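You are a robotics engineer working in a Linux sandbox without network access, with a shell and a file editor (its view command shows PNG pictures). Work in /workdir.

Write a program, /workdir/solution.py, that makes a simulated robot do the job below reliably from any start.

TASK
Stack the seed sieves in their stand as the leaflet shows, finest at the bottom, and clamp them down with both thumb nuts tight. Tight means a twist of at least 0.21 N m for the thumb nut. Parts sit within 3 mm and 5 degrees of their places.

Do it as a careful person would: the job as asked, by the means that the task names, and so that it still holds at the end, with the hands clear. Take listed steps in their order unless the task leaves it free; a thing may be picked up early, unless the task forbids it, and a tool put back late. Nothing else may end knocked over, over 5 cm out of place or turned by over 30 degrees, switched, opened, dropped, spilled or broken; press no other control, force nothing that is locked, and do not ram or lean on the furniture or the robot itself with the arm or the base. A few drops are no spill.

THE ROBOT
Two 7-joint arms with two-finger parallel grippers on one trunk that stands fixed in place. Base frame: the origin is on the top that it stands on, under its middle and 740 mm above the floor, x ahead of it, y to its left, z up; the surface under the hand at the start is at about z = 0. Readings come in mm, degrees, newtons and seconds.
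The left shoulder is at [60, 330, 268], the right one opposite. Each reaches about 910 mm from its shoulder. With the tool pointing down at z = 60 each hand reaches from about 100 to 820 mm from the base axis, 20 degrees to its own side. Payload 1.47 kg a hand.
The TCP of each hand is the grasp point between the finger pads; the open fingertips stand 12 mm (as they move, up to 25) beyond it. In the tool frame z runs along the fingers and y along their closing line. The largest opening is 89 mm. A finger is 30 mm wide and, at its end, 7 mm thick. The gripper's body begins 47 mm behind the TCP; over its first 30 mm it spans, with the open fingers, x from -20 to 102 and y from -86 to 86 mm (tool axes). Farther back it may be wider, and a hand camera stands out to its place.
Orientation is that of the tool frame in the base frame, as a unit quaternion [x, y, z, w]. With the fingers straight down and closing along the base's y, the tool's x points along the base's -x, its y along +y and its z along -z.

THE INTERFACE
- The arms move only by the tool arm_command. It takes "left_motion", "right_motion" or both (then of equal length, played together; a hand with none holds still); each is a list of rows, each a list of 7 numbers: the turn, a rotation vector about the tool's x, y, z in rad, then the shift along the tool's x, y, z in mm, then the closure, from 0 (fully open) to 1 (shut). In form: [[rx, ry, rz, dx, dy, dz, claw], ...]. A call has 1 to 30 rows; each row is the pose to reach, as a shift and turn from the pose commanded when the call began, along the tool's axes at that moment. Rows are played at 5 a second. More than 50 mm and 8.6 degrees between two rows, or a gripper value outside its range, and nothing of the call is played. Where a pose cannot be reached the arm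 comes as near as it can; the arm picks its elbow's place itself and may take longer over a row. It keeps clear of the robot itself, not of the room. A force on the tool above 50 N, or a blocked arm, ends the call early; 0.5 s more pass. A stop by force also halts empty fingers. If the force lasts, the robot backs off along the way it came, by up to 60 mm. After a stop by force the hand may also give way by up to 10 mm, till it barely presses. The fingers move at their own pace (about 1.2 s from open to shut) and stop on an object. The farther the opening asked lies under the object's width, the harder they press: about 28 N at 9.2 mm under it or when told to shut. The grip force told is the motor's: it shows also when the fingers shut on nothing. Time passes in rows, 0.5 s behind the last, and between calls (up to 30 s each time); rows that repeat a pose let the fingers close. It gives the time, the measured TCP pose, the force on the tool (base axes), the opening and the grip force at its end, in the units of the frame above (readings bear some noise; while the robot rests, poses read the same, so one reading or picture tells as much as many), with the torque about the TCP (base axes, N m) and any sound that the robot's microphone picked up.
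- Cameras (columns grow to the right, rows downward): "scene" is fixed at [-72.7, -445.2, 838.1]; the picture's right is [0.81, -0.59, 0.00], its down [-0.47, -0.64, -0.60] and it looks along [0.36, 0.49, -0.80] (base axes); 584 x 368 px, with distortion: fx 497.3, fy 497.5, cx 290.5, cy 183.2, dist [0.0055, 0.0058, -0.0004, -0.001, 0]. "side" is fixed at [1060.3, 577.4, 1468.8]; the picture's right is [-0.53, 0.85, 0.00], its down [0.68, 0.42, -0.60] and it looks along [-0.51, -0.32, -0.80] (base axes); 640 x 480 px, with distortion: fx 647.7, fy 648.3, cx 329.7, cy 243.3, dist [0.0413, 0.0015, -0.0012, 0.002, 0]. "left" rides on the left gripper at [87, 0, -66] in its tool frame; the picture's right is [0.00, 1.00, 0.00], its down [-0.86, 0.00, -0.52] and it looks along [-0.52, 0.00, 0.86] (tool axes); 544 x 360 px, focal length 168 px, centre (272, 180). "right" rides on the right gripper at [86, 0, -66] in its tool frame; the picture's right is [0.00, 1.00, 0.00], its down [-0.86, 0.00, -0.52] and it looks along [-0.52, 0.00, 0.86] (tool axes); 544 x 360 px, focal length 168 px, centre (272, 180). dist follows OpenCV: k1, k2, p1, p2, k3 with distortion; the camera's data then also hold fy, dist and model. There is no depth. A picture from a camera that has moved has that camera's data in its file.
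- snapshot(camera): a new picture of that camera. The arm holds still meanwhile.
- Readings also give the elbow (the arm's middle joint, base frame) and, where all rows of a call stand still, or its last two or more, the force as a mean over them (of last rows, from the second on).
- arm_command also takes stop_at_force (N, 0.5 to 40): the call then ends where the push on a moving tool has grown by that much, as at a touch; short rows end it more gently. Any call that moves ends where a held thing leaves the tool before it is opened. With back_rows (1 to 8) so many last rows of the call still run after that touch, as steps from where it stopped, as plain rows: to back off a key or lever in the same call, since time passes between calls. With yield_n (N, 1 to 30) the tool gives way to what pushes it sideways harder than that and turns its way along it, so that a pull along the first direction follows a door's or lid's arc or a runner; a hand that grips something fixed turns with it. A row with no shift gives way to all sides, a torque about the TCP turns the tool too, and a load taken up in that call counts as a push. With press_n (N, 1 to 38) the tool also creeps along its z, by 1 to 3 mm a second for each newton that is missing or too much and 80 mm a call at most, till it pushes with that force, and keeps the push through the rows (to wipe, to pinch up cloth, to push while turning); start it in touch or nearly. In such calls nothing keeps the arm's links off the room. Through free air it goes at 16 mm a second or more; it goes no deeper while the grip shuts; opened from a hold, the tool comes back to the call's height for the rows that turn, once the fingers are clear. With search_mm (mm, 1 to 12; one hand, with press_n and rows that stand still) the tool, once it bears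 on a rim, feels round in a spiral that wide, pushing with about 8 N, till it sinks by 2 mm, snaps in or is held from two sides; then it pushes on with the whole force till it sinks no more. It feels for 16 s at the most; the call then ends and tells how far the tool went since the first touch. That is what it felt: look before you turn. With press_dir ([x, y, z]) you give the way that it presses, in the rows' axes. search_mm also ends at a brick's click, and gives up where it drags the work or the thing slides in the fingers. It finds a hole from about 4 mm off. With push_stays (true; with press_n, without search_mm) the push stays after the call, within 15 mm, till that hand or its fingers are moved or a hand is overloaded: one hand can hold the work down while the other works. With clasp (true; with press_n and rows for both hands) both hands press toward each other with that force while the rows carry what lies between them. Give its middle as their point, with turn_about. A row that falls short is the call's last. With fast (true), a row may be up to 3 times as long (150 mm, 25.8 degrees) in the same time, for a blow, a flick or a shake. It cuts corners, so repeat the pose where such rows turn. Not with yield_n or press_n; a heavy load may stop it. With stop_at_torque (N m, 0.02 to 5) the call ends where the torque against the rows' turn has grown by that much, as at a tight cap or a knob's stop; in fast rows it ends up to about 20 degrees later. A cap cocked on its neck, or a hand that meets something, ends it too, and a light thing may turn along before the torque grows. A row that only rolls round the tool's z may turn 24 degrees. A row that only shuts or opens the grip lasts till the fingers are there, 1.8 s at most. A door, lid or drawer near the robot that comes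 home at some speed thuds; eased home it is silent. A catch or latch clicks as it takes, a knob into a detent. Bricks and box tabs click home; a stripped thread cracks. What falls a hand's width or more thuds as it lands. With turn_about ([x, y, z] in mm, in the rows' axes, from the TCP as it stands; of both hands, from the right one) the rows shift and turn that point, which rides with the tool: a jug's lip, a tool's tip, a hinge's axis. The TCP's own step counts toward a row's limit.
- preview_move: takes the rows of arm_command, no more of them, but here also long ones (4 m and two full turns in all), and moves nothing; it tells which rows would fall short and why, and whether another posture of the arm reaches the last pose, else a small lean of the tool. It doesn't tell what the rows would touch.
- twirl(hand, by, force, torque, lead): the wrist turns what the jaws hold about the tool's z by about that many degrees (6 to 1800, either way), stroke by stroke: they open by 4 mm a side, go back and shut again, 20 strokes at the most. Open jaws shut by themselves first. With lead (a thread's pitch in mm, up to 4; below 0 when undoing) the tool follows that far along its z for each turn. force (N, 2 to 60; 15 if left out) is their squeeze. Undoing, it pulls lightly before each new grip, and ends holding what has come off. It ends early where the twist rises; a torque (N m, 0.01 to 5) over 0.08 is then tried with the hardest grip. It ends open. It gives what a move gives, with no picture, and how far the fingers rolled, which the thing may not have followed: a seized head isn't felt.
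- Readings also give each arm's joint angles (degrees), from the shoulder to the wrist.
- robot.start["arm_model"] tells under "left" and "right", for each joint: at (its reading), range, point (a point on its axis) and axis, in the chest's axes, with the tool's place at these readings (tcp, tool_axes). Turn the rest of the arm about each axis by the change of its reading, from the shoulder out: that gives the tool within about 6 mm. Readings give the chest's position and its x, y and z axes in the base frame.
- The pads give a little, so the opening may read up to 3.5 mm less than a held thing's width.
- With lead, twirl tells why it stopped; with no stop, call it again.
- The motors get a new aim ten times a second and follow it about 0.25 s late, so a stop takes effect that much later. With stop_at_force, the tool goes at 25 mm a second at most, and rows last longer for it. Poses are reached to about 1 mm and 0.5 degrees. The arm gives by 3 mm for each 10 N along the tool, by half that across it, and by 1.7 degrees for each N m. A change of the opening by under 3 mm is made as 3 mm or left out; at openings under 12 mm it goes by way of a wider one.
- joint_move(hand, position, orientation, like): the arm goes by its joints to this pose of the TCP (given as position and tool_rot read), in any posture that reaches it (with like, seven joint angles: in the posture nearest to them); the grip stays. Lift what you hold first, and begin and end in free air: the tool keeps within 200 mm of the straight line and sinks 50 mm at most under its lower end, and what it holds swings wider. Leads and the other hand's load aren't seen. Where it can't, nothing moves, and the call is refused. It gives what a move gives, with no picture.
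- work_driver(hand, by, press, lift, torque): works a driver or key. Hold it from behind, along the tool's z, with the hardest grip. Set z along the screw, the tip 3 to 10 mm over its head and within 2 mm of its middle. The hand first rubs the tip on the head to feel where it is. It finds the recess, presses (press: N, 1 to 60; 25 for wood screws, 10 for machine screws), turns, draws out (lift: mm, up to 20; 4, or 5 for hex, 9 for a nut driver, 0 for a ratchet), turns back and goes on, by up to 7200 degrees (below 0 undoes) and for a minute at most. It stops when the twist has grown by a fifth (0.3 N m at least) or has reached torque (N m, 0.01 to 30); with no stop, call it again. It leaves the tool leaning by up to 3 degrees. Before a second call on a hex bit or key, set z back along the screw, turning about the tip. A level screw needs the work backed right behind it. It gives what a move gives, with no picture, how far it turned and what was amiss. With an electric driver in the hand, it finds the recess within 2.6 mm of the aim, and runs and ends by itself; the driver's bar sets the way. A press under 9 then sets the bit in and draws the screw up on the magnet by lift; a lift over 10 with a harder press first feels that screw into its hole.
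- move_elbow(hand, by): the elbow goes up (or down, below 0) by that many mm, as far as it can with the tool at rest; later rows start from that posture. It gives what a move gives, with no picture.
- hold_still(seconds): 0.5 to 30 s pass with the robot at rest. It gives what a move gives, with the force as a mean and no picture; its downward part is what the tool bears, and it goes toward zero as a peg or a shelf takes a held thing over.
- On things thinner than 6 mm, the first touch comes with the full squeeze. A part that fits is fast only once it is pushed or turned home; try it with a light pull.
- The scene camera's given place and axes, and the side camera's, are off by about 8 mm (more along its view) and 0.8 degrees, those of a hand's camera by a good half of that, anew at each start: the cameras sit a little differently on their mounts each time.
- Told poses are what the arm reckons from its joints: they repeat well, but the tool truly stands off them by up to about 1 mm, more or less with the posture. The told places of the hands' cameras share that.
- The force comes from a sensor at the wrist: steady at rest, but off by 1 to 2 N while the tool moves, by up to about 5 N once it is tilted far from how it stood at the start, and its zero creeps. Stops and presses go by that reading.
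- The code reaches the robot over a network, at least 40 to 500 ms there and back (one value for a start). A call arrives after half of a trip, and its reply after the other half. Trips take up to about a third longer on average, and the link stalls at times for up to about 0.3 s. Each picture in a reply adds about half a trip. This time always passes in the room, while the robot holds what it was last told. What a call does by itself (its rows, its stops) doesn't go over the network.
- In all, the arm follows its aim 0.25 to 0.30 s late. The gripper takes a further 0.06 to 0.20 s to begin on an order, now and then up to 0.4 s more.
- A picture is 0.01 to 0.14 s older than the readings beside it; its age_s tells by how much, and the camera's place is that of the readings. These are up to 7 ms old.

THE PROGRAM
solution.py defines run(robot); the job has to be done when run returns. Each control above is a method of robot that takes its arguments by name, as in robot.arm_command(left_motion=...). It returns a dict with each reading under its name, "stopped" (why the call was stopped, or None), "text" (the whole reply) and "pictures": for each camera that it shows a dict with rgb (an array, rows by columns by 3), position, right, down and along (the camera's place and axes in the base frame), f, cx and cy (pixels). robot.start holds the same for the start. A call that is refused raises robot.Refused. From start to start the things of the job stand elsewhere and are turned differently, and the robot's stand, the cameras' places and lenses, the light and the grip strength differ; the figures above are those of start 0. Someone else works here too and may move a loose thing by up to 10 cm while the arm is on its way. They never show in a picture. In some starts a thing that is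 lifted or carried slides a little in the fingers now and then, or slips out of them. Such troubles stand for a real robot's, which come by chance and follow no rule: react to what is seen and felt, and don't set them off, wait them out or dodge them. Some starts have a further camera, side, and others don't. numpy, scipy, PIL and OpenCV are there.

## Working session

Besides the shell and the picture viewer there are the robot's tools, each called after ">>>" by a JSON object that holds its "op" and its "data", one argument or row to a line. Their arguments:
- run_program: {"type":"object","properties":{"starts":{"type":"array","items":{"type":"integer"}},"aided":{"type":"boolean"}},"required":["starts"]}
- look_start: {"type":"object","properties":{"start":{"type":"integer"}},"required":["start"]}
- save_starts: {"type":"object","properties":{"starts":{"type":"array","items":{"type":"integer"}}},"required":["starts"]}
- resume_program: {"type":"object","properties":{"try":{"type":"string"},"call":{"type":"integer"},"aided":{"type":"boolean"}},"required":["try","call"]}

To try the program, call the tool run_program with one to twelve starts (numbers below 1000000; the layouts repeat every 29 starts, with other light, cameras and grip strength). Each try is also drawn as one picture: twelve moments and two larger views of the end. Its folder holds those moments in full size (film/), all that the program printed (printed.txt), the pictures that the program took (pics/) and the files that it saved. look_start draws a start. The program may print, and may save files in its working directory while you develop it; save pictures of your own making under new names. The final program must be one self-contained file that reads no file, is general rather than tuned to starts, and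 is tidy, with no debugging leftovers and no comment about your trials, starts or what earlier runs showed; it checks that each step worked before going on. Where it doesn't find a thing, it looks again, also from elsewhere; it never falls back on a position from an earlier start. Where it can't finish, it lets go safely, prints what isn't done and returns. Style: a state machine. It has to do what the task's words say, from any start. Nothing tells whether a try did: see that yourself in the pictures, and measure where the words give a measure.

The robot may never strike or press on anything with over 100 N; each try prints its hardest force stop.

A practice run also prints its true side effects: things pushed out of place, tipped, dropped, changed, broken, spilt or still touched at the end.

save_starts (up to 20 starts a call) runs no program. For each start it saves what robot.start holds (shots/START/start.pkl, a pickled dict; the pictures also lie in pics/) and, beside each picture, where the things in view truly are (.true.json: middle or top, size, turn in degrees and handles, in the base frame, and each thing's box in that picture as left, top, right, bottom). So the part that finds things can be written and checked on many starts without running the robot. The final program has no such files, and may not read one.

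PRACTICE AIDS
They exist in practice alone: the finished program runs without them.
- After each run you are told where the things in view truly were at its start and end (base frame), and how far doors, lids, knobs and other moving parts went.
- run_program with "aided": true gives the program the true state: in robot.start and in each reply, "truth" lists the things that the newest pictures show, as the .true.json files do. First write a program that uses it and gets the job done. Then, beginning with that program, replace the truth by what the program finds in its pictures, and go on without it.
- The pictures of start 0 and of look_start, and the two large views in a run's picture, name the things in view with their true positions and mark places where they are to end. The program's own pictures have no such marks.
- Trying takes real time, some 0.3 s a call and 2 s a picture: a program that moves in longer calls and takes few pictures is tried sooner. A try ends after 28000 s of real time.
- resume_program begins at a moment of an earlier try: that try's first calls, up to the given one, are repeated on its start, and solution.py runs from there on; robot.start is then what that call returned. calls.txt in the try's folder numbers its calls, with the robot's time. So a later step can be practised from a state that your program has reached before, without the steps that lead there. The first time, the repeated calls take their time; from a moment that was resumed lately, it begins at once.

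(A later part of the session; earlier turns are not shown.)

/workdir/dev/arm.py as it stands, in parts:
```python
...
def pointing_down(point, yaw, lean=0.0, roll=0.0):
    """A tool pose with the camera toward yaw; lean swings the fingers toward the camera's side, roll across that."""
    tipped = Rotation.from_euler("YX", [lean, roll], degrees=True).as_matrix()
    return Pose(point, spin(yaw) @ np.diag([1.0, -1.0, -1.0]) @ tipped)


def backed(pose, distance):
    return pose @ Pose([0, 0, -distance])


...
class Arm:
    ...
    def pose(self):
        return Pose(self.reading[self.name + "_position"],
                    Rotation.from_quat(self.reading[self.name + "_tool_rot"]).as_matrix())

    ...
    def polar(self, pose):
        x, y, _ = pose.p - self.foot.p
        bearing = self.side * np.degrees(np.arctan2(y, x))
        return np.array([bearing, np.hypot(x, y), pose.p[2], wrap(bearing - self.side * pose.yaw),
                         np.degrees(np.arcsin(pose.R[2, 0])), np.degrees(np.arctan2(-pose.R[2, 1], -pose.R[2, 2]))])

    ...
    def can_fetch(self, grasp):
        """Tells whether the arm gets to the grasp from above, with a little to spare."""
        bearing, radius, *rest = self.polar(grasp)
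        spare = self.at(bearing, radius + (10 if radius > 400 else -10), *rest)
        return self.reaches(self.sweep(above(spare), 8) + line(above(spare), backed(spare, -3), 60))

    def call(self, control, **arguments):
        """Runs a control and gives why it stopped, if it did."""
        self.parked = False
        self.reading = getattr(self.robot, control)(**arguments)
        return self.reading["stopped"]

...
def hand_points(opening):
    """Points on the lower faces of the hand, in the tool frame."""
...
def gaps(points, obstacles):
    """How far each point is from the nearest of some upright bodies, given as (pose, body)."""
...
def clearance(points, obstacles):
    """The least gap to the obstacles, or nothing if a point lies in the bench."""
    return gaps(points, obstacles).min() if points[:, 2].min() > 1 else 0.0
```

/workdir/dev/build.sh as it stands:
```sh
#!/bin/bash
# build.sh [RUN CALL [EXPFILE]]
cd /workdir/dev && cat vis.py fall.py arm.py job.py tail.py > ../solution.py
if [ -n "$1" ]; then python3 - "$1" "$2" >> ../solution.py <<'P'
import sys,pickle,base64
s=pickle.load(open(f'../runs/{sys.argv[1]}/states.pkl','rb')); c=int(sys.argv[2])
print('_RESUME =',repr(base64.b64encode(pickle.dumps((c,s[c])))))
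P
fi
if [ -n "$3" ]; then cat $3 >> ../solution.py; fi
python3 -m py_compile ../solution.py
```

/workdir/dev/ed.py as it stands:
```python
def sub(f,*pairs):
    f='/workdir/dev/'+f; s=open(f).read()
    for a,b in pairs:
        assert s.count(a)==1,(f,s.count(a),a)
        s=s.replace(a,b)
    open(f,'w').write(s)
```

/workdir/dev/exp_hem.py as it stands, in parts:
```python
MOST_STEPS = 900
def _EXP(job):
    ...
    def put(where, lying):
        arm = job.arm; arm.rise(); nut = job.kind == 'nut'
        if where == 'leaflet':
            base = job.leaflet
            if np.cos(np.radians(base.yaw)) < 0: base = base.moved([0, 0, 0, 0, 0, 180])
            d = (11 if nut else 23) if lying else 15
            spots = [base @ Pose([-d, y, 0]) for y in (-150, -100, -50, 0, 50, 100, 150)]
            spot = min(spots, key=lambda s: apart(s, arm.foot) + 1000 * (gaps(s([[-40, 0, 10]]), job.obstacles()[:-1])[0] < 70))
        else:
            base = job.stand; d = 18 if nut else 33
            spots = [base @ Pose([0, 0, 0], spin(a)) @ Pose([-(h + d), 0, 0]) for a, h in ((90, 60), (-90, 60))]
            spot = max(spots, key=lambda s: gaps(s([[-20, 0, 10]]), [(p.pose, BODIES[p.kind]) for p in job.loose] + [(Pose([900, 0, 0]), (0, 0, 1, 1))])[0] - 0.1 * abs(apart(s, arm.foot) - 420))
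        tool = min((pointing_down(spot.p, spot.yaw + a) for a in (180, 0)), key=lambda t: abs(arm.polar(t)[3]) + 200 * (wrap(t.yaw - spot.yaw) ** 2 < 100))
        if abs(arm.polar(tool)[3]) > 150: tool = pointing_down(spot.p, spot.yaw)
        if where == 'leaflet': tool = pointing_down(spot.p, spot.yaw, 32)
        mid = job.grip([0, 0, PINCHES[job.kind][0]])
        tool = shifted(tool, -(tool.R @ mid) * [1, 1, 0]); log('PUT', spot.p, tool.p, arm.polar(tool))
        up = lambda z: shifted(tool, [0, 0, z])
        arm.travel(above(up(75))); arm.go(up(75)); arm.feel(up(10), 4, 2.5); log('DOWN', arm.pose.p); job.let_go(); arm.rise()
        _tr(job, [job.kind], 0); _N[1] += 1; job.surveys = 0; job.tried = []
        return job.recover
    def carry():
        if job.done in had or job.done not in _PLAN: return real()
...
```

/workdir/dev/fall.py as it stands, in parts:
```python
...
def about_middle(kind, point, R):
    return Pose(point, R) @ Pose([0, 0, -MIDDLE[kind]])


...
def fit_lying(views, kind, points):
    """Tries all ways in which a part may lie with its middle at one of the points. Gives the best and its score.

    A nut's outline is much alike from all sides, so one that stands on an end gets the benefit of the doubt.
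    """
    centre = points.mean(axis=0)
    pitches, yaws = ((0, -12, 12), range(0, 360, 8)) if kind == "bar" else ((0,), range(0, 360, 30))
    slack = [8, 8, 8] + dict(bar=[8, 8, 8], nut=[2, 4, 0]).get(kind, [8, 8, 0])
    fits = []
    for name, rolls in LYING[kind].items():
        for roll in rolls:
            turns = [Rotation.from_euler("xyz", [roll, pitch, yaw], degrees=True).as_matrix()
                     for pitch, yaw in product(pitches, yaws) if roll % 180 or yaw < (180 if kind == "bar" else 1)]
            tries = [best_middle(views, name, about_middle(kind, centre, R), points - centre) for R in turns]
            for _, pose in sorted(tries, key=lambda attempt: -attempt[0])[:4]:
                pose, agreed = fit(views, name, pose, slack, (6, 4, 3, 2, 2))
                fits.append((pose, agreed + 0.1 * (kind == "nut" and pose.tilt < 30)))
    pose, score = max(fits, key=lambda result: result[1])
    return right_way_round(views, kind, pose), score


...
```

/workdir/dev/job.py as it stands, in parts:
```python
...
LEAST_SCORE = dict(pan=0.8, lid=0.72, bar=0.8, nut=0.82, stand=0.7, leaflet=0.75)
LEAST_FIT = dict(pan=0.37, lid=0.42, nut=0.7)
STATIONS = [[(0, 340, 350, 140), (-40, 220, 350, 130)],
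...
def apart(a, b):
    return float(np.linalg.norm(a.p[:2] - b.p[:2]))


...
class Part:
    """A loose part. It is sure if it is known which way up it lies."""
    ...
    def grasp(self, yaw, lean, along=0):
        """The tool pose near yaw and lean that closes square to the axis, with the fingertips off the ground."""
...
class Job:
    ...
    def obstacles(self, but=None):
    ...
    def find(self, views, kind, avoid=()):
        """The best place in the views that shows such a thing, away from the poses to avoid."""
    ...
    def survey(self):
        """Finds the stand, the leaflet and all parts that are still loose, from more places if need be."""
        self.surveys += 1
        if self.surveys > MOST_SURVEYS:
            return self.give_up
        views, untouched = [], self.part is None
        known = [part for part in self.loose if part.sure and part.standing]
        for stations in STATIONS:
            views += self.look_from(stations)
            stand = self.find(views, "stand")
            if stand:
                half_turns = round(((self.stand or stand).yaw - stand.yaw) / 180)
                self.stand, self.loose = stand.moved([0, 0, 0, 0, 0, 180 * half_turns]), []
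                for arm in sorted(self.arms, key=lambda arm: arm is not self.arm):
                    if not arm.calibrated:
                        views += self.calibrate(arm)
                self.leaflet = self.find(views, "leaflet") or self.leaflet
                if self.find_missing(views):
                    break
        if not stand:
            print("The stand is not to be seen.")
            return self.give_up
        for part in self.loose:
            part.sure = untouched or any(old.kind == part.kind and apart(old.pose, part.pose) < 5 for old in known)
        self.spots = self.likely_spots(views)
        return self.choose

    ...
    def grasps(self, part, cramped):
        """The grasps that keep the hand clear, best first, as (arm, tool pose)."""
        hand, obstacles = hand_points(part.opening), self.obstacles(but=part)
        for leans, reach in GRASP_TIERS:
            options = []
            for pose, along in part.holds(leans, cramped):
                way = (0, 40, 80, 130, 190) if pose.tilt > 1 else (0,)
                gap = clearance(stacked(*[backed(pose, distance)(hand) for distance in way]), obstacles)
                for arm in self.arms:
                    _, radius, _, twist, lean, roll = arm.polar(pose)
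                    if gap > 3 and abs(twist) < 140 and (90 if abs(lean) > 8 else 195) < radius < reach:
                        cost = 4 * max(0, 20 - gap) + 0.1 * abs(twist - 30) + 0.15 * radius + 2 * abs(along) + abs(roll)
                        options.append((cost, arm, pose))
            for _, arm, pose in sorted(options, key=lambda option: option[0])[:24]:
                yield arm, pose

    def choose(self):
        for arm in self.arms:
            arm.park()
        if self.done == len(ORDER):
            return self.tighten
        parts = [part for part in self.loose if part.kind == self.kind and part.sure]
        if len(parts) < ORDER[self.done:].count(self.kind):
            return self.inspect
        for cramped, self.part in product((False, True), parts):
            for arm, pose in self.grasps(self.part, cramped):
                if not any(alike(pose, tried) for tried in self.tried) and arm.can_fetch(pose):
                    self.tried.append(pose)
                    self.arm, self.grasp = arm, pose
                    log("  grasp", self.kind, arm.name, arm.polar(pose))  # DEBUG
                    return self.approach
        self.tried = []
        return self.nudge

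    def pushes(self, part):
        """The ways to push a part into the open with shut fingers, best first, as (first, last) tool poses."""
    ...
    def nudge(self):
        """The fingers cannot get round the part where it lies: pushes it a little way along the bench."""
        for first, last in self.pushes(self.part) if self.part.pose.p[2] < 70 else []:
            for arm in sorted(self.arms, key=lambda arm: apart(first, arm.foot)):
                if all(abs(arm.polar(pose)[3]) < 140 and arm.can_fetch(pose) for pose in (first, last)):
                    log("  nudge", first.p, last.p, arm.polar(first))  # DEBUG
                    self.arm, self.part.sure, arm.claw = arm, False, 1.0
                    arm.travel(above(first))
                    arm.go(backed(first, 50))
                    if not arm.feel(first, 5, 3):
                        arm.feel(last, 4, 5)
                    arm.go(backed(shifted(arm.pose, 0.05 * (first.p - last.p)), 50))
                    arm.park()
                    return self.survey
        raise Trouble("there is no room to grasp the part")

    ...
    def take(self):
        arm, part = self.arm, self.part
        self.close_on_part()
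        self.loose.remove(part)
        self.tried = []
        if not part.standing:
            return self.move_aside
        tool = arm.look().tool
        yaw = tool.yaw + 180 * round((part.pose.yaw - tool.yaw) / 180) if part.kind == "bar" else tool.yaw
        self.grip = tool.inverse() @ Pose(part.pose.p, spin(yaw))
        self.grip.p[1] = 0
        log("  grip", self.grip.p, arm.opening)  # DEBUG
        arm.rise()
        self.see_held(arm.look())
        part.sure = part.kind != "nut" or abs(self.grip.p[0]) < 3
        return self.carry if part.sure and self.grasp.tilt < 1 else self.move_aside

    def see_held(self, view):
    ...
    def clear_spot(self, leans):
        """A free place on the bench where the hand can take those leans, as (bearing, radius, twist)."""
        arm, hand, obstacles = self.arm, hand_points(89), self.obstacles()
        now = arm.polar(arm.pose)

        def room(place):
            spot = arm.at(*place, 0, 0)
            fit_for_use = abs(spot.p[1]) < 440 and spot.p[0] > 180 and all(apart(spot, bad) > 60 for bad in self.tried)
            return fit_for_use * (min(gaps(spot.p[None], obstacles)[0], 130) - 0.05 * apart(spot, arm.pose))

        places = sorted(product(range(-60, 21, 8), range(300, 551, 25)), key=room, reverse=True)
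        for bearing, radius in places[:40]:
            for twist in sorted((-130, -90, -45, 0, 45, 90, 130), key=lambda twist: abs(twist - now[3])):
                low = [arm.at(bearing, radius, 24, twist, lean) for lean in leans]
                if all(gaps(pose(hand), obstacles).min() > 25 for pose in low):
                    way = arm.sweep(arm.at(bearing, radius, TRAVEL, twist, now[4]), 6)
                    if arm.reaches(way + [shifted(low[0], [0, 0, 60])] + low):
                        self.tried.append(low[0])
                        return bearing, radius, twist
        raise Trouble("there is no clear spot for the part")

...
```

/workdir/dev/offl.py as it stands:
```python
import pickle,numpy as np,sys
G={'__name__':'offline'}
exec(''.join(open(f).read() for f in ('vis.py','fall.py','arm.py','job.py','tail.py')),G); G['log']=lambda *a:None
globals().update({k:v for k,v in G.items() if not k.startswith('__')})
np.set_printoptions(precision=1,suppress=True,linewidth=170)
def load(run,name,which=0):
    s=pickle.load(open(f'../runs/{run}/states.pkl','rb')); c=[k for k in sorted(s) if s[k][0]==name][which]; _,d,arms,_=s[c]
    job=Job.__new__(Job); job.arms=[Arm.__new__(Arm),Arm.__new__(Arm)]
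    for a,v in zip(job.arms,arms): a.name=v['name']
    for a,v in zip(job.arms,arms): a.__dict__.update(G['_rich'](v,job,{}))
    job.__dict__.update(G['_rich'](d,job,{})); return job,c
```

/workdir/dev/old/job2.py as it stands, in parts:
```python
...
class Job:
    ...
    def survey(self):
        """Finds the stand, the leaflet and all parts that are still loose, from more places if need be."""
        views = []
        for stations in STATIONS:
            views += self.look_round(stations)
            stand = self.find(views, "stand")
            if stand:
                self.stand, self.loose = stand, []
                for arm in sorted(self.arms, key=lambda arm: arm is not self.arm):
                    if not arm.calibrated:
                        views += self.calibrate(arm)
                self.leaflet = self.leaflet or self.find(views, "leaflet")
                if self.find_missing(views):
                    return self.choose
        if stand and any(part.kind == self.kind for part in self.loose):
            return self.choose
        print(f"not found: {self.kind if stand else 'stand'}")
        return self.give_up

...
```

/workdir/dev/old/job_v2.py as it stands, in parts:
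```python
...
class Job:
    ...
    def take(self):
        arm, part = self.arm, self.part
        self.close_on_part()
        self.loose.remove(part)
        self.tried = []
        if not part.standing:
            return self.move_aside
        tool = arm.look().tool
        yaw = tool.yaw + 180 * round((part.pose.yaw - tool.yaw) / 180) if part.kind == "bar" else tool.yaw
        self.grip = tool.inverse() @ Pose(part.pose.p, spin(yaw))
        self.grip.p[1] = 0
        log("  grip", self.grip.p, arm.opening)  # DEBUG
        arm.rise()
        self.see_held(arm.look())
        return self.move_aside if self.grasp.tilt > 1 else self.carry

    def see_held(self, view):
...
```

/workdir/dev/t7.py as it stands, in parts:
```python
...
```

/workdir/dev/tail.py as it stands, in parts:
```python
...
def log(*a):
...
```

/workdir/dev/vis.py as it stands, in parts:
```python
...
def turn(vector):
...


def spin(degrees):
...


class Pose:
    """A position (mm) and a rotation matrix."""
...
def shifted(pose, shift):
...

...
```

```bash
cd /workdir/dev && timeout 570 python3 nutcheck.py 2>&1 | cut -c1-130
```

```text
027_start23 t 90 z 16 | 0.65/  0  0.55/ 52  0.95/ 90  0.67/  3 | 0.95  90 d0.7
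027_start23 t  0 z 12 | 0.99/  1  0.68/ 52  0.77/ 90  0.97/  1 | 1.09   1 d0.4
027_start23 t  0 z 12 | 0.99/  2  0.69/ 51  0.78/ 90  0.97/  1 | 1.09   2 d0.5
027_start23 t180 z 12 | 0.96/180  0.74/ 51  0.76/ 90  0.96/179 | 1.06 180 d1.4
027_start23 t  0 z 12 | 1.00/  0  0.73/ 51  0.83/ 90  0.98/  0 | 1.10   0 d0.8
027_start24 t180 z 12 | 0.93/179  0.74/128  0.76/ 90  0.93/180 | 1.03 179 d1.9
027_start24 t  0 z 12 | 0.96/  0  0.77/ 52  0.82/ 90  0.96/  1 | 1.06   0 d0.8
027_start24 t 90 z 16 | 0.82/  2  0.70/ 51  1.00/ 89  0.76/  1 | 1.00  89 d0.6
027_start24 t  0 z 12 | 1.00/  1  0.76/ 51  0.85/ 90  1.00/  1 | 1.10   1 d0.5
028_start25 t  0 z 12 | 0.82/  1  0.78/ 51  0.86/ 93  0.82/  1 | 0.92   1 d1.4
028_start25 t  0 z 12 | 0.92/  0  0.80/ 52  0.83/ 91  0.92/  1 | 1.02   0 d1.8
028_start25 t180 z 12 | 0.88/177  0.65/ 52  0.69/ 90  0.87/179 | 0.98 177 d1.9
028_start25 t  0 z 12 | 1.00/  1  0.71/ 51  0.80/ 90  1.00/  1 | 1.10   1 d0.6
028_start26 t  0 z209 | 0.95/  1  0.71/ 52  0.79/ 89  0.84/  1 | 1.05   1 d0.9
028_start26 t  0 z209 | 0.96/  2  0.67/ 53  0.76/ 90  0.78/  1 | 1.06   2 d0.9
028_start28 t  0 z202 | 0.94/  1  0.74/ 52  0.76/ 88  0.90/  2 | 1.04   1 d0.8
028_start28 t  0 z202 | 0.94/  1  0.75/ 53  0.75/ 91  0.90/  0 | 1.04   1 d0.9
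028_start28 t  0 z202 | 0.96/  1  0.75/ 53  0.78/ 88  0.91/  1 | 1.06   1 d0.8
028_start28 t  0 z202 | 0.95/  0  0.74/ 53  0.74/ 90  0.91/  1 | 1.05   0 d0.9
045_start69 t  0 z 12 | 0.81/  1  0.81/ 51  0.81/ 89  0.80/  1 | 0.91   1 d1.7
045_start69 t 90 z 16 | 0.76/  1  0.68/ 52  0.93/ 90  0.75/  2 | 0.93  90 d1.3
045_start69 t180 z 12 | 0.62/178  0.63/ 53  0.70/ 90  0.64/179 | 0.74 179 d2.1
045_start69 t 50 z 15 | 0.70/  2  0.78/ 52  0.69/ 91  0.67/  0 | 0.80   2 d3.5
045_start69 t 50 z 15 | 0.78/  2  0.96/ 52  0.73/ 90  0.74/  1 | 0.96  52 d1.6
045_start69 t 55 z 15 | 0.71/  0  0.97/ 52  0.69/ 89  0.71/  1 | 0.97  52 d1.1
045_start69 t 51 z 15 | 0.71/  1  0.94/ 53  0.70/ 91  0.69/  1 | 0.94  53 d1.4
045_start69 t 50 z 15 | 0.73/  2  0.96/ 52  0.77/ 90  0.71/  1 | 0.96  52 d1.8
045_start69 t 51 z 15 | 0.76/  1  0.98/ 53  0.73/ 90  0.73/  1 | 0.98  53 d1.5
046_start69 t  0 z 12 | 0.98/  3  0.80/ 53  0.81/ 90  0.98/  4 | 1.08   4 d3.7
047_start65 t  0 z 12 | 0.98/  2  0.74/ 51  0.82/ 90  0.96/  1 | 1.08   2 d0.8
047_start65 t 90 z 15 | 0.65/  1  0.56/ 50  0.92/ 90  0.67/  2 | 0.92  90 d0.7
047_start65 t 90 z 15 | 0.80/  1  0.68/ 51  0.98/ 91  0.75/  1 | 0.98  91 d0.3
047_start65 t  0 z 12 | 0.99/  1  0.77/ 52  0.80/ 90  0.99/  3 | 1.09   3 d3.1
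047_start65 t 90 z 15 | 0.66/  1  0.62/ 49  0.92/ 90  0.62/  1 | 0.92  90 d0.3
047_start65 t 90 z 16 | 0.45/  1  0.52/ 52  0.56/ 90  0.45/  0 | 0.56  90 d0.7
047_start65 t 90 z 16 | 0.42/  1  0.47/ 52  0.49/ 90  0.43/  0 | 0.53   0 d6.4
047_start65 t 90 z 16 | 0.41/  1  0.46/ 52  0.52/ 90  0.41/  1 | 0.52  90 d1.2
047_start65 t 90 z 16 | 0.37/  0  0.44/ 52  0.48/ 90  0.39/  1 | 0.49   1 d7.2
047_start65 t 90 z 16 | 0.41/  0  0.44/128  0.44/ 90  0.41/  0 | 0.51   0 d4.6
047_start65 t 90 z 16 | 0.41/  0  0.48/ 52  0.45/ 90  0.40/  0 | 0.51   0 d4.1
047_start65 t 90 z 16 | 0.39/  0  0.47/ 52  0.50/ 90  0.38/  0 | 0.50  90 d0.7
047_start65 t 90 z 16 | 0.39/  1  0.43/ 52  0.48/ 90  0.38/  1 | 0.49   1 d5.9
047_start68 t 90 z 16 | 0.71/  0  0.61/ 50  0.95/ 89  0.69/  2 | 0.95  89 d0.2
047_start68 t 90 z 15 | 0.65/  0  0.61/ 53  0.60/ 89  0.64/  0 | 0.75   0 d2.7
047_start72 t 90 z 15 | 0.70/  1  0.61/ 50  0.92/ 89  0.66/  4 | 0.92  89 d0.8
047_start72 t 90 z 16 | 0.62/  1  0.64/ 52  0.65/ 88  0.62/  2 | 0.72   2 d6.2
047_start72 t 90 z 16 | 0.63/  1  0.62/ 51  0.74/ 90  0.65/  2 | 0.75   2 d6.8
047_start72 t 90 z 16 | 0.59/  2  0.63/ 52  0.73/ 90  0.63/  2 | 0.73  90 d6.6
047_start72 t 90 z 16 | 0.62/  2  0.61/ 52  0.65/ 90  0.63/  2 | 0.73   2 d6.8
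047_start72 t 90 z 16 | 0.60/  0  0.65/ 52  0.63/ 90  0.61/  2 | 0.71   2 d7.6
047_start72 t 90 z 16 | 0.60/  2  0.62/ 51  0.62/ 89  0.59/  3 | 0.70   2 d3.1
047_start72 t  0 z202 | 0.95/  0  0.77/ 52  0.81/ 90  0.85/  1 | 1.05   0 d1.3
047_start72 t 90 z 16 | 0.63/  1  0.66/ 51  0.68/ 89  0.64/  2 | 0.74   2 d7.2
047_start72 t 90 z 16 | 0.62/  2  0.63/ 51  0.65/ 90  0.63/  4 | 0.73   4 d5.0
047_start72 t 90 z 16 | 0.63/  1  0.66/ 52  0.68/ 90  0.63/  2 | 0.73   1 d3.0
049_start65 t 90 z 15 | 0.77/  1  0.70/ 52  0.96/ 88  0.72/  4 | 0.96  88 d0.3
049_start68 t  0 z 12 | 0.99/  2  0.73/ 52  0.81/ 90  0.98/  1 | 1.09   2 d0.5
049_start68 t 90 z 16 | 0.73/  2  0.60/ 51  0.94/ 89  0.68/  3 | 0.94  89 d0.6
049_start68 t 90 z 16 | 0.57/  3  0.55/ 51  0.76/ 90  0.54/  1 | 0.76  90 d1.5
049_start68 t  0 z 12 | 0.99/  1  0.76/ 51  0.83/ 90  0.98/  1 | 1.09   1 d0.6
049_start68 t 90 z 16 | 0.73/  3  0.62/ 50  0.92/ 90  0.66/  1 | 0.92  90 d0.6
049_start68 t  0 z 12 | 1.00/  0  0.76/ 51  0.81/ 90  1.00/  1 | 1.10   0 d0.9
049_start68 t 90 z 16 | 0.67/  1  0.63/ 50  0.92/ 90  0.68/  3 | 0.92  90 d1.1
049_start68 t 90 z 16 | 0.71/  3  0.63/ 51  0.93/ 90  0.66/  0 | 0.93  90 d0.8
049_start68 t  0 z 12 | 0.97/  0  0.74/ 51  0.79/ 90  0.96/  1 | 1.07   0 d0.9
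049_start69 t 90 z 15 | 0.65/  0  0.53/ 50  0.91/ 89  0.65/  3 | 0.91  89 d0.6
049_start72 t 90 z 15 | 0.71/  2  0.63/ 50  0.93/ 89  0.65/  3 | 0.93  89 d1.1
049_start72 t 90 z 16 | 0.55/  2  0.56/ 51  0.68/ 91  0.54/  1 | 0.68  91 d1.8
049_start72 t 90 z 16 | 0.57/  2  0.58/ 52  0.70/ 91  0.56/  1 | 0.70  91 d1.7
049_start72 t 90 z 16 | 0.61/  4  0.60/ 52  0.68/ 90  0.62/  2 | 0.72   2 d6.9
049_start72 t 90 z 16 | 0.57/  3  0.59/ 52  0.68/ 90  0.56/  1 | 0.68  90 d1.9
049_start72 t  0 z202 | 0.86/  1  0.66/ 52  0.74/ 88  0.80/  2 | 0.96   1 d1.4
049_start72 t 90 z 16 | 0.57/  4  0.59/ 51  0.68/ 90  0.60/  2 | 0.70   2 d6.7
049_start72 t  0 z202 | 0.88/  0  0.66/ 52  0.75/ 89  0.82/  2 | 0.98   0 d1.2
049_start72 t 90 z 16 | 0.55/  2  0.55/ 53  0.66/ 90  0.55/  1 | 0.66  90 d1.4
049_start72 t  0 z202 | 0.89/  0  0.67/ 51  0.69/ 92  0.81/  1 | 0.99   0 d1.4
049_start72 t 90 z 16 | 0.56/  2  0.62/ 52  0.70/ 90  0.53/  2 | 0.70  90 d2.0
049_start72 t 90 z 16 | 0.60/  2  0.59/ 52  0.70/ 90  0.60/  1 | 0.70   1 d6.7
049_start72 t  0 z202 | 0.94/  1  0.81/ 52  0.79/ 90  0.84/  1 | 1.04   1 d1.3
049_start72 t 90 z 16 | 0.58/  3  0.58/ 51  0.69/ 90  0.59/  1 | 0.69   1 d6.7
049_start72 t  0 z202 | 0.94/  0  0.75/ 52  0.85/ 90  0.85/  1 | 1.04   0 d1.5
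049_start72 t 90 z 16 | 0.60/  3  0.61/ 52  0.69/ 90  0.58/  1 | 0.70   3 d4.7
049_start72 t  0 z202 | 0.87/  0  0.64/ 52  0.72/ 89  0.79/  0 | 0.97   0 d1.3
049_start72 t 90 z 16 | 0.60/  4  0.59/ 51  0.68/ 90  0.62/  3 | 0.72   3 d6.9
025_start17 t180 z 12 | 0.96/178  0.64/129  0.73/ 90  0.93/180 | 1.06 178 d1.5
025_start17 t180 z 12 | 0.93/179  0.70/129  0.75/ 91  0.93/179 | 1.03 179 d1.9
025_start18 t  0 z 18 | 0.54/  0  0.42/ 53  0.50/ 91  0.53/  4 | 0.64   0 d2.2
025_start18 t 90 z 16 | 0.63/  2  0.62/ 53  0.85/ 90  0.62/  4 | 0.85  90 d1.1
025_start19 t  0 z 28 | 0.85/  1  0.83/ 52  0.76/ 90  0.86/  1 | 0.96   1 d1.7
025_start19 t  0 z 12 | 0.87/  0  0.73/ 52  0.81/ 90  0.83/  2 | 0.97   0 d1.0
025_start20 t180 z 12 | 0.74/177  0.78/ 52  0.73/ 91  0.75/176 | 0.85 176 d1.6
025_start20 t180 z 12 | 0.97/179  0.71/130  0.75/ 90  0.96/180 | 1.07 179 d1.6
025_start21 t180 z 12 | 0.96/180  0.67/130  0.76/ 90  0.95/180 | 1.06 180 d1.9
025_start22 t  0 z 28 | 0.96/  1  0.85/ 51  0.85/ 90  0.96/  0 | 1.06   1 d1.1
```

```bash
cd /workdir/dev && cat > t10.py <<'E'
import glob,re,pickle,numpy as np
out=[]
for f in sorted(glob.glob('../runs/0[234]*/log.txt')):
    run=f.split('/')[2]
    if int(run[:3])<27: continue
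    L=open(f).read().split('\n')
    for i,l in enumerate(L):
        if '== inspect nut' in l:
            j=i+1; sn=[]
            while j<len(L) and ('snap' in L[j] or ' ! ' in L[j]):
                if 'snap' in L[j]: sn.append(L[j])
                j+=1
            ly=re.search(r'lying \[(.*?)\] \[(.*?)\] (\S+)',L[j]) if j<len(L) else None
            if not ly or not sn: continue
            n=int(re.search(r'snap (\d+)',sn[-1])[1])
            r=pickle.load(open(glob.glob(f'../runs/{run}/snap_{n:03d}*')[0],'rb'))
            if r.get('truth') is None: continue
            p=np.array(ly[1].split(),float); T=[t for t in r['truth'] if 'nut' in t['name']]
            d=min([np.linalg.norm(p-t['centre']) for t in T]+[999])
            if d>28: out.append((float(ly[3]),run,p))
for o in sorted(out,key=lambda o:-o[0])[:14]: print(o)
print(len(out))
E
python3 t10.py
```

```text
(0.64, '028_start28', array([401.8,  62.7,  16.8]))
(0.6, '028_start28', array([435.1,  63.3,  22.9]))
(0.52, '049_start69', array([275.4, -54.8,   7.8]))
(0.47, '049_start69', array([275.8,  61.3,   6. ]))
(0.46, '028_start28', array([379.1, 136. ,  13.1]))
(0.45, '028_start28', array([310.3, 120.4,   5.8]))
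(0.45, '028_start28', array([431.2, -24.2,  14.1]))
(0.45, '049_start69', array([367. , -71.7,  -2.8]))
(0.45, '049_start69', array([369.9,  70.2,  -7.1]))
(0.45, '049_start72', array([ 417.4, -172.7,   -7.6]))
(0.44, '028_start28', array([310.7, 120.5,   6.5]))
(0.44, '028_start28', array([325.6, 104. ,  12.3]))
(0.44, '049_start72', array([419.4, -31.2,  -4.9]))
(0.44, '049_start72', array([ 417.9, -172.2,   -6. ]))
108
```

```bash
cd /workdir/dev && python3 - <<'E'
from ed import sub
sub('job.py',
('''                self.leaflet = self.find(views, "leaflet") or self.leaflet
''','''                self.leaflet = self.leaflet or self.find(views, "leaflet")
'''),
('''LEAST_FIT = dict(pan=0.37, lid=0.42, nut=0.7)''','''LEAST_FIT = dict(pan=0.37, lid=0.42, nut=0.6)'''),
('''        part.sure = part.kind != "nut" or abs(self.grip.p[0]) < 3
        return self.carry if part.sure and self.grasp.tilt < 1 else self.move_aside
''','''        return self.move_aside if self.grasp.tilt > 1 else self.carry
'''),
('''                    self.arm, self.grasp = arm, pose
''','''                    self.arm, self.grasp = arm, pose
                    self.part.standing &= not cramped
'''),
('''                    if gap > 3 and abs(twist) < 140 and (90 if abs(lean) > 8 else 195) < radius < reach:
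''','''                    in_reach = abs(twist) < 140 and (90 if abs(lean) > 10 else 195) < radius < reach
                    if gap > 3 and in_reach and arm.wrist_clears(pose, obstacles):
'''),
('''                if all(abs(arm.polar(pose)[3]) < 140 and arm.can_fetch(pose) for pose in (first, last)):
''','''                if all(abs(arm.polar(pose)[3]) < 140 and arm.wrist_clears(pose, self.obstacles())
                       and arm.can_fetch(pose) for pose in (first, last)):
'''),
('''                if all(gaps(pose(hand), obstacles).min() > 25 for pose in low):
''','''                if all(gaps(pose(hand), obstacles).min() > 25 and arm.wrist_clears(pose, obstacles) for pose in low):
'''),
)
sub('arm.py',
('''    def call(self, control, **arguments):
''','''    def wrist_clears(self, tool, obstacles):
        """Tells whether the wrist, which stands off the tool's axis toward the base, and the forearm keep clear."""
        back, along = tool([0, 0, -247]), tool.R[:, 2]
        across = np.cross(along, np.cross((self.foot.p - back) * [1, 1, 0], along))
        wrist = back + 76 * across / np.linalg.norm(across)
        return gaps(np.linspace(wrist, self.foot([0, 0, 560]), 24), obstacles).min() > 52

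    def call(self, control, **arguments):
'''))
sub('fall.py',
('''                fits.append((pose, agreed + 0.1 * (kind == "nut" and pose.tilt < 30)))
''','''                fits.append((pose, agreed * (1.08 if kind == "nut" and pose.tilt < 30 else 1)))
'''))
sub('exp_hem.py',
('''            spot = min(spots, key=lambda s: apart(s, arm.foot) + 1000 * (gaps(s([[-40, 0, 10]]), job.obstacles()[:-1])[0] < 70))
''','''            spot = min(spots, key=lambda s: abs(apart(s, arm.foot) - _FAR) + 1000 * (gaps(s([[-40, 0, 10]]), job.obstacles()[:-1])[0] < 70) + 3000 * (not arm.wrist_clears(pointing_down(s([-14, 0, 28]), s.yaw, 32), job.obstacles())))
'''),
('''_PLAN = ''','''_FAR = 540
_PLAN = '''))
E
python3 t7.py; cat > t11.py <<'E'
from offl import *
job,c=load('049_start65','move_aside',1)
arm=job.arms[0]; ob=job.obstacles()
for z in (110,90,75,60,45,30): 
    t=pointing_down([503.5,-194.6,z],job.leaflet.yaw,32); print(z,arm.wrist_clears(t,ob))
E
python3 t11.py
```

```text
[596.9 -92.1   0. ] -8.993249880994957 nut
-150 9.5 90 c1 n29 r [497. -20.  15.] 1.1
-150 12 75 c1 n53 r [500. 139.   0.] 1.1
-150 15 45 c1 n84 r [496. 139.   0.] 1.1
-150 13 0 c0 n14 r [504. -20.  15.] 0.0
-150 13 180 c0 n8 r [504. -20.  22.] 0.0
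0 9.5 90 c1 n13 r [570. 135.   0.] 1.1
0 12 75 c1 n32 r [567. 135.   0.] 1.1
0 15 45 c1 n50 r [564. 135.   0.] 1.1
0 13 0 c0 n2 l [667. -30.  15.] 0.0
0 13 180 c1 n13 r [572. 135.   0.] 1.1
150 9.5 90 c1 n20 l [602. -17.  30.] 1.2
150 12 75 c1 n29 l [599. -17.  30.] 1.1
150 15 45 c1 n31 l [595. -17.  30.] 1.1
150 13 0 c0 n10 l [603. -18.  30.] 0.0
150 13 180 c0 n4 l [605. -18.  30.] 0.0
110 True
90 True
75 True
60 False
45 False
30 False
```

```bash
cd /workdir/dev && sed -i "s/^_PLAN = .*/_PLAN = {2: ('leaflet', True), 7: ('leaflet', True), 8: ('plate', True)}/" exp_hem.py && sed -i 's/^MOST_STEPS = 900/MOST_STEPS = 900; MOST_SURVEYS = 5/' exp_hem.py && ./build.sh "" "" exp_hem.py
```

```text
(no output)
```

>>> {"op": "run_program", "data": {
  "starts": [65,72,70,61,62],
  "aided": true
}}

```text
start 65: the program ran to its end; ended at 2463 s after 1187 calls; force stops 0; side effects: none; picture: runs/050_start65/film.png
truly, at the start (base frame, mm): catch pan middle [248.0, -401.0, 18.0], turned 104.0 degrees; blue seed sieve middle [350.0, 265.0, 18.0], turned 90.0 degrees; green seed sieve middle [454.0, -202.0, 18.0], turned 104.0 degrees; yellow seed sieve middle [396.0, 120.0, 18.0], turned 138.0 degrees; red seed sieve middle [340.0, -216.0, 18.0], turned 87.0 degrees; sieve lid middle [260.0, 107.0, 18.0], turned 101.0 degrees; clamp bar middle [183.0, -117.0, 7.0], turned 85.0 degrees; thumb nut middle [308.0, -306.0, 12.0], turned 105.0 degrees; thumb nut middle [424.0, 216.0, 12.0], turned 85.0 degrees; seed sieve leaflet middle [625.0, -148.0, 133.0], turned -93.0 degrees; sieve stand middle [370.0, -50.0, 100.0], turned -90.0 degrees
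truly, at the end (base frame, mm): catch pan middle [370.0, -50.0, 34.0], turned 149.0 degrees; blue seed sieve middle [370.0, -49.0, 64.0], turned 74.0 degrees; green seed sieve middle [370.0, -49.0, 94.0], turned -177.0 degrees; yellow seed sieve middle [371.0, -49.0, 124.0], turned 140.0 degrees; red seed sieve middle [371.0, -49.0, 154.0], turned 89.0 degrees; sieve lid middle [371.0, -48.0, 183.0], turned 121.0 degrees; clamp bar middle [370.0, -50.0, 183.0], turned 90.0 degrees; thumb nut middle [370.0, -107.0, 202.0], turned -165.0 degrees; thumb nut middle [370.0, 7.0, 202.0], turned 13.0 degrees
* green leaflet True
* nut leaflet True
* nut plate True
move_aside (nut): the right arm fell short
move_aside (nut): the right arm fell short
The sieves are stacked and both nuts are tight.
END 9 2462

start 72: the program ran to its end; ended at 2362 s after 1246 calls; force stops 0; side effects: none; picture: runs/050_start72/film.png
truly, at the start (base frame, mm): catch pan middle [400.0, -376.0, 18.0], turned 24.0 degrees; blue seed sieve middle [298.0, 296.0, 18.0], turned 173.0 degrees; green seed sieve middle [440.0, -254.0, 18.0], turned -72.0 degrees; yellow seed sieve middle [411.0, 115.0, 18.0], turned 85.0 degrees; red seed sieve middle [219.0, -244.0, 18.0], turned -111.0 degrees; sieve lid middle [191.0, 111.0, 18.0], turned -90.0 degrees; clamp bar middle [204.0, -80.0, 7.0], turned -174.0 degrees; thumb nut middle [264.0, -365.0, 12.0], turned -87.0 degrees; thumb nut middle [498.0, 252.0, 12.0], turned 67.0 degrees; sieve stand middle [370.0, -100.0, 100.0], turned -90.0 degrees; seed sieve leaflet middle [649.0, -118.0, 133.0], turned -100.0 degrees
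truly, at the end (base frame, mm): catch pan middle [371.0, -100.0, 34.0], turned 58.0 degrees; blue seed sieve middle [371.0, -100.0, 64.0], turned 156.0 degrees; green seed sieve middle [371.0, -99.0, 94.0], turned 16.0 degrees; yellow seed sieve middle [370.0, -99.0, 124.0], turned 87.0 degrees; red seed sieve middle [371.0, -99.0, 154.0], turned -98.0 degrees; sieve lid middle [371.0, -98.0, 183.0], turned -59.0 degrees; clamp bar middle [371.0, -100.0, 183.0], turned -90.0 degrees; thumb nut middle [370.0, -157.0, 202.0], turned 134.0 degrees; thumb nut middle [370.0, -43.0, 202.0], turned -18.0 degrees
* green leaflet True
* nut leaflet True
* nut plate True
move_aside (nut): the right arm fell short
move_aside (nut): the right arm fell short
The sieves are stacked and both nuts are tight.
END 9 2361

start 70: the program ran to its end; ended at 2122 s after 1181 calls; force stops 0; side effects: none; picture: runs/050_start70/film.png
truly, at the start (base frame, mm): catch pan middle [217.0, -324.0, 18.0], turned -119.0 degrees; blue seed sieve middle [346.0, 367.0, 18.0], turned -118.0 degrees; green seed sieve middle [305.0, -104.0, 18.0], turned -95.0 degrees; yellow seed sieve middle [460.0, 230.0, 18.0], turned 113.0 degrees; red seed sieve middle [112.0, 32.0, 18.0], turned 2.0 degrees; sieve lid middle [205.0, 218.0, 18.0], turned -22.0 degrees; clamp bar middle [238.0, 78.0, 7.0], turned -70.0 degrees; thumb nut middle [353.0, -201.0, 12.0], turned 175.0 degrees; thumb nut middle [551.0, 274.0, 12.0], turned -114.0 degrees; sieve stand middle [370.0, 50.0, 100.0], turned -90.0 degrees; seed sieve leaflet middle [694.0, 49.0, 133.0], turned -89.0 degrees
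truly, at the end (base frame, mm): catch pan middle [370.0, 51.0, 34.0], turned -119.0 degrees; blue seed sieve middle [371.0, 51.0, 64.0], turned -152.0 degrees; green seed sieve middle [371.0, 50.0, 94.0], turned -97.0 degrees; yellow seed sieve middle [371.0, 51.0, 124.0], turned 96.0 degrees; red seed sieve middle [371.0, 51.0, 154.0], turned 52.0 degrees; sieve lid middle [371.0, 52.0, 183.0], turned -72.0 degrees; clamp bar middle [371.0, 50.0, 183.0], turned -90.0 degrees; thumb nut middle [370.0, -7.0, 202.0], turned 46.0 degrees; thumb nut middle [370.0, 107.0, 202.0], turned 105.0 degrees
* green leaflet True
* nut leaflet True
* nut plate True
move_aside (nut): the right arm fell short
move_aside (nut): the right arm fell short
The sieves are stacked and both nuts are tight.
END 9 2122

start 61: the program ran to its end; ended at 2127 s after 1169 calls; force stops 0; side effects: none; picture: runs/050_start61/film.png
truly, at the start (base frame, mm): catch pan middle [220.0, -173.0, 18.0], turned -81.0 degrees; blue seed sieve middle [290.0, 356.0, 18.0], turned -2.0 degrees; green seed sieve middle [517.0, -107.0, 18.0], turned 88.0 degrees; yellow seed sieve middle [539.0, 47.0, 18.0], turned -118.0 degrees; red seed sieve middle [347.0, -154.0, 18.0], turned -15.0 degrees; sieve lid middle [207.0, 193.0, 18.0], turned 57.0 degrees; clamp bar middle [204.0, -17.0, 7.0], turned 102.0 degrees; thumb nut middle [443.0, -265.0, 12.0], turned 162.0 degrees; thumb nut middle [525.0, 213.0, 12.0], turned 62.0 degrees; sieve stand middle [370.0, 0.0, 100.0], turned -90.0 degrees; seed sieve leaflet middle [717.0, 27.0, 133.0], turned -92.0 degrees
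truly, at the end (base frame, mm): catch pan middle [371.0, 0.0, 34.0], turned -94.0 degrees; blue seed sieve middle [371.0, 0.0, 64.0], turned -36.0 degrees; green seed sieve middle [371.0, 1.0, 94.0], turned 135.0 degrees; yellow seed sieve middle [370.0, 1.0, 124.0], turned -117.0 degrees; red seed sieve middle [371.0, 1.0, 154.0], turned -12.0 degrees; sieve lid middle [371.0, 0.0, 183.0], turned 70.0 degrees; clamp bar middle [371.0, 0.0, 183.0], turned 90.0 degrees; thumb nut middle [370.0, -57.0, 202.0], turned -145.0 degrees; thumb nut middle [370.0, 57.0, 202.0], turned -19.0 degrees
* green leaflet True
* nut leaflet True
* nut plate True
move_aside (nut): the right arm fell short
move_aside (nut): the right arm fell short
The sieves are stacked and both nuts are tight.
END 9 2126

start 62: the program ran to its end; ended at 1991 s after 1118 calls; force stops 0; side effects: none; picture: runs/050_start62/film.png
truly, at the start (base frame, mm): catch pan middle [481.0, -235.0, 18.0], turned 175.0 degrees; blue seed sieve middle [305.0, 309.0, 18.0], turned -78.0 degrees; green seed sieve middle [418.0, -73.0, 18.0], turned -104.0 degrees; yellow seed sieve middle [417.0, 251.0, 18.0], turned -90.0 degrees; red seed sieve middle [193.0, -100.0, 18.0], turned 89.0 degrees; sieve lid middle [481.0, 382.0, 18.0], turned -148.0 degrees; clamp bar middle [203.0, 119.0, 7.0], turned -178.0 degrees; thumb nut middle [394.0, -155.0, 12.0], turned 81.0 degrees; thumb nut middle [513.0, 288.0, 12.0], turned -75.0 degrees; sieve stand middle [370.0, 100.0, 100.0], turned -90.0 degrees; seed sieve leaflet middle [674.0, 207.0, 133.0], turned -83.0 degrees
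truly, at the end (base frame, mm): catch pan middle [371.0, 99.0, 34.0], turned -168.0 degrees; blue seed sieve middle [371.0, 98.0, 64.0], turned -100.0 degrees; green seed sieve middle [370.0, 98.0, 94.0], turned -24.0 degrees; yellow seed sieve middle [371.0, 98.0, 124.0], turned -94.0 degrees; red seed sieve middle [370.0, 98.0, 154.0], turned 79.0 degrees; sieve lid middle [370.0, 98.0, 183.0], turned 178.0 degrees; clamp bar middle [370.0, 100.0, 183.0], turned 90.0 degrees; thumb nut middle [370.0, 42.0, 202.0], turned -43.0 degrees; thumb nut middle [370.0, 156.0, 202.0], turned -13.0 degrees
* green leaflet True
* nut leaflet True
* nut plate True
move_aside (nut): the left arm fell short
move_aside (nut): the left arm fell short
The sieves are stacked and both nuts are tight.
END 9 1990
```

```bash
cd /workdir/runs; for r in 050_start61 050_start62 050_start70; do echo $r; grep -B7 -A3 "TROUBLE" $r/log.txt | grep -v "snap " | cut -c1-330 | head -26; done
```

```text
050_start61
1694.1 c949 == approach nut
1704.4 c956 == take nut
1706.6 c957 == move_aside nut
1709.0 c958 PUT [293.5  -0.8   0.0] [298.0  -0.6   0.0] [-54.2 406.4   0.0 126.3   0.0  -0.0]
1718.5 c961   TROUBLE the right arm fell short
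1718.5 c961 == recover nut
1720.2 c962 == move_aside nut
1722.2 c963   TROUBLE the right arm fell short
1722.2 c963 == recover nut
1723.9 c964 == move_aside nut
1727.7 c967   set down 0 None -20 325 130 22.80
050_start62
1593.0 c913 == approach nut
1602.4 c920 == take nut
1604.5 c921 == move_aside nut
1606.7 c922 PUT [290.7  99.5   0.0] [295.7  99.5   0.0] [-44.4 329.7   0.0 136.3   0.0  -0.0]
1616.5 c925   TROUBLE the left arm fell short
1616.5 c925 == recover nut
1618.1 c926 == move_aside nut
1620.1 c927   TROUBLE the left arm fell short
1620.1 c927 == recover nut
1621.7 c928 == move_aside nut
1625.4 c931   set down 0 None -60 525 130 22.80
050_start70
1720.0 c974 == approach nut
1730.7 c981 == take nut
1732.8 c982 == move_aside nut
1735.1 c983 PUT [291.5  48.8   0.0] [296.5  49.1   0.0] [-58.0 446.8   0.0 122.2   0.0  -0.0]
1744.5 c986   TROUBLE the right arm fell short
1744.5 c986 == recover nut
1746.1 c987 == move_aside nut
1748.1 c988   TROUBLE the right arm fell short
1748.1 c988 == recover nut
1749.7 c989 == move_aside nut
1753.5 c992   set down 0 None -28 350 130 22.70
```

```bash
cd /workdir/dev && cat > t12.py <<'E'
from offl import *
job,c=load('050_start61','choose',-2)
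job.loose=[]; job.done=8
print(job.stand.p, job.stand.yaw, job.kind, job.rods)
def count(part):
    out=''
    for cramped in (False,True):
        g=list(job.grasps(part,cramped))
        if g:
            a,p=g[0]; out+=f" c{int(cramped)} n{len(g)} {a.name[0]} {a.polar(p)[[1,3,4]].round()} leans {sorted(set(int(round(a.polar(p)[4])) for a,p in g))}"
    return out or 'NONE pushes %d'%len(job.pushes(part))
for side,h in ((0,60),(180,60),(90,85),(-90,85)):
  for y in (0,40):
   for d,axis in ((15.5,90),(13,0)):
    base=Pose(job.stand.p,spin(side)); mid=base([-(h+d),y,15.2])
    R=spin(side+axis)@turn([0,np.pi/2,0])
    part=Part('nut',about_middle('nut',mid,R),True)
    print(side,y,axis,mid[:2],count(part))
E
python3 t12.py
```

```text
[371.5  -0.1   0. ] -89.66483114547383 nut [1, -1]
0 0 90 [296.   -0.1]  c1 n26 r [394. 124. -15.] leans [-30, -22, -15, 45]
0 0 0 [298.5  -0.1]  c0 n2 r [400. -56.  45.] leans [45] c1 n38 r [397. 124. -15.] leans [-30, -22, -15, -8, 45]
0 40 90 [296.   39.9]  c1 n34 l [368. 127. -15.] leans [-30, -22, -15, -8, 45]
0 40 0 [298.5  39.9]  c0 n2 l [368. -52.  45.] leans [45] c1 n40 l [364. 127. -15.] leans [-30, -22, -15, -8, 45]
180 0 90 [447.   -0.1]  c1 n24 l [518. -39. -15.] leans [-30, -22, -15, 45]
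180 0 0 [444.5  -0.1]  c1 n31 r [520. -39. -15.] leans [-30, -22, -15, -8, 45]
180 40 90 [447.  -40.1]  c1 n32 r [497. -36. -15.] leans [-30, -22, -15, -8, 45]
180 40 0 [444.5 -40.1]  c0 n1 l [543. 137.  45.] leans [45] c1 n36 r [496. -36. -15.] leans [-30, -22, -15, -8, 45]
90 0 90 [ 371.5 -100.6]  c1 n23 r [ 381. -124.  -15.] leans [-30, -22, -15, 45]
90 0 0 [371.5 -98.1]  c0 n1 r [381.  55.  45.] leans [45] c1 n29 r [ 378. -124.  -15.] leans [-30, -22, -15, 45]
90 40 90 [ 331.5 -100.6]  c1 n47 r [ 349. -128.  -15.] leans [-30, -22, -15, -8, 15, 22, 30, 45]
90 40 0 [331.5 -98.1]  c0 n5 r [351.  51.  30.] leans [-30, 30, 45] c1 n78 r [ 346. -128.  -15.] leans [-30, -22, -15, -8, 8, 15, 22, 30, 45]
-90 0 90 [371.5 100.4]  c1 n20 l [ 376. -125.  -15.] leans [-30, -22, -15]
-90 0 0 [371.5  97.9]  c1 n22 l [ 378. -124.  -15.] leans [-30, -22, -15]
-90 40 90 [411.5 100.4]  c1 n42 l [ 409. -122.  -15.] leans [-30, -22, -15, -8, 15, 22, 30, 45]
-90 40 0 [411.5  97.9]  c0 n5 l [416.  58.  30.] leans [-30, 30, 45] c1 n70 l [ 412. -121.  -15.] leans [-30, -22, -15, -8, 15, 22, 30, 45]
```

```bash
cd /workdir/dev && python3 - <<'E'
from ed import sub
sub('exp_hem.py',
('''        if where == 'leaflet': tool = pointing_down(spot.p, spot.yaw, 32)
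''','''        if where == 'leaflet': tool = pointing_down(spot.p, spot.yaw, 32)
        else:
            opts = [(base @ Pose([0, 0, 0], spin(a)) @ Pose([-(h + d), y, 0]), a) for a, h in ((90, 60), (-90, 60), (0, 85), (180, 85)) for y in (0, 25, -25)]
            opts = [(s, pointing_down(s.p, s.yaw + t, l), a) for s, a in opts for t, l in ((0, 50), (180, -20))]
            ok = lambda s, t: abs(arm.polar(t)[3]) < 100 and arm.polar(t)[1] > 250 and clearance(backed(shifted(t, [0, 0, 16]), 19)(hand_points(54)), job.obstacles()) > 2 and arm.wrist_clears(shifted(t, [0, 0, 30]), job.obstacles())
            opts = [o for o in opts if ok(*o[:2])]
            spot, tool, a = opts[int(abs(job.stand.p[1]) * 7 + job.done * 5) % len(opts)]; log('SIDE', a, len(opts))
'''),
("d = 18 if nut else 33","d = 16.5 if nut else 33"),
("{2: ('leaflet', True), 7: ('leaflet', True), 8: ('plate', True)}","{7: ('plate', True), 8: ('plate', True)}"))
E
./build.sh "" "" exp_hem.py
```

```text
(no output)
```

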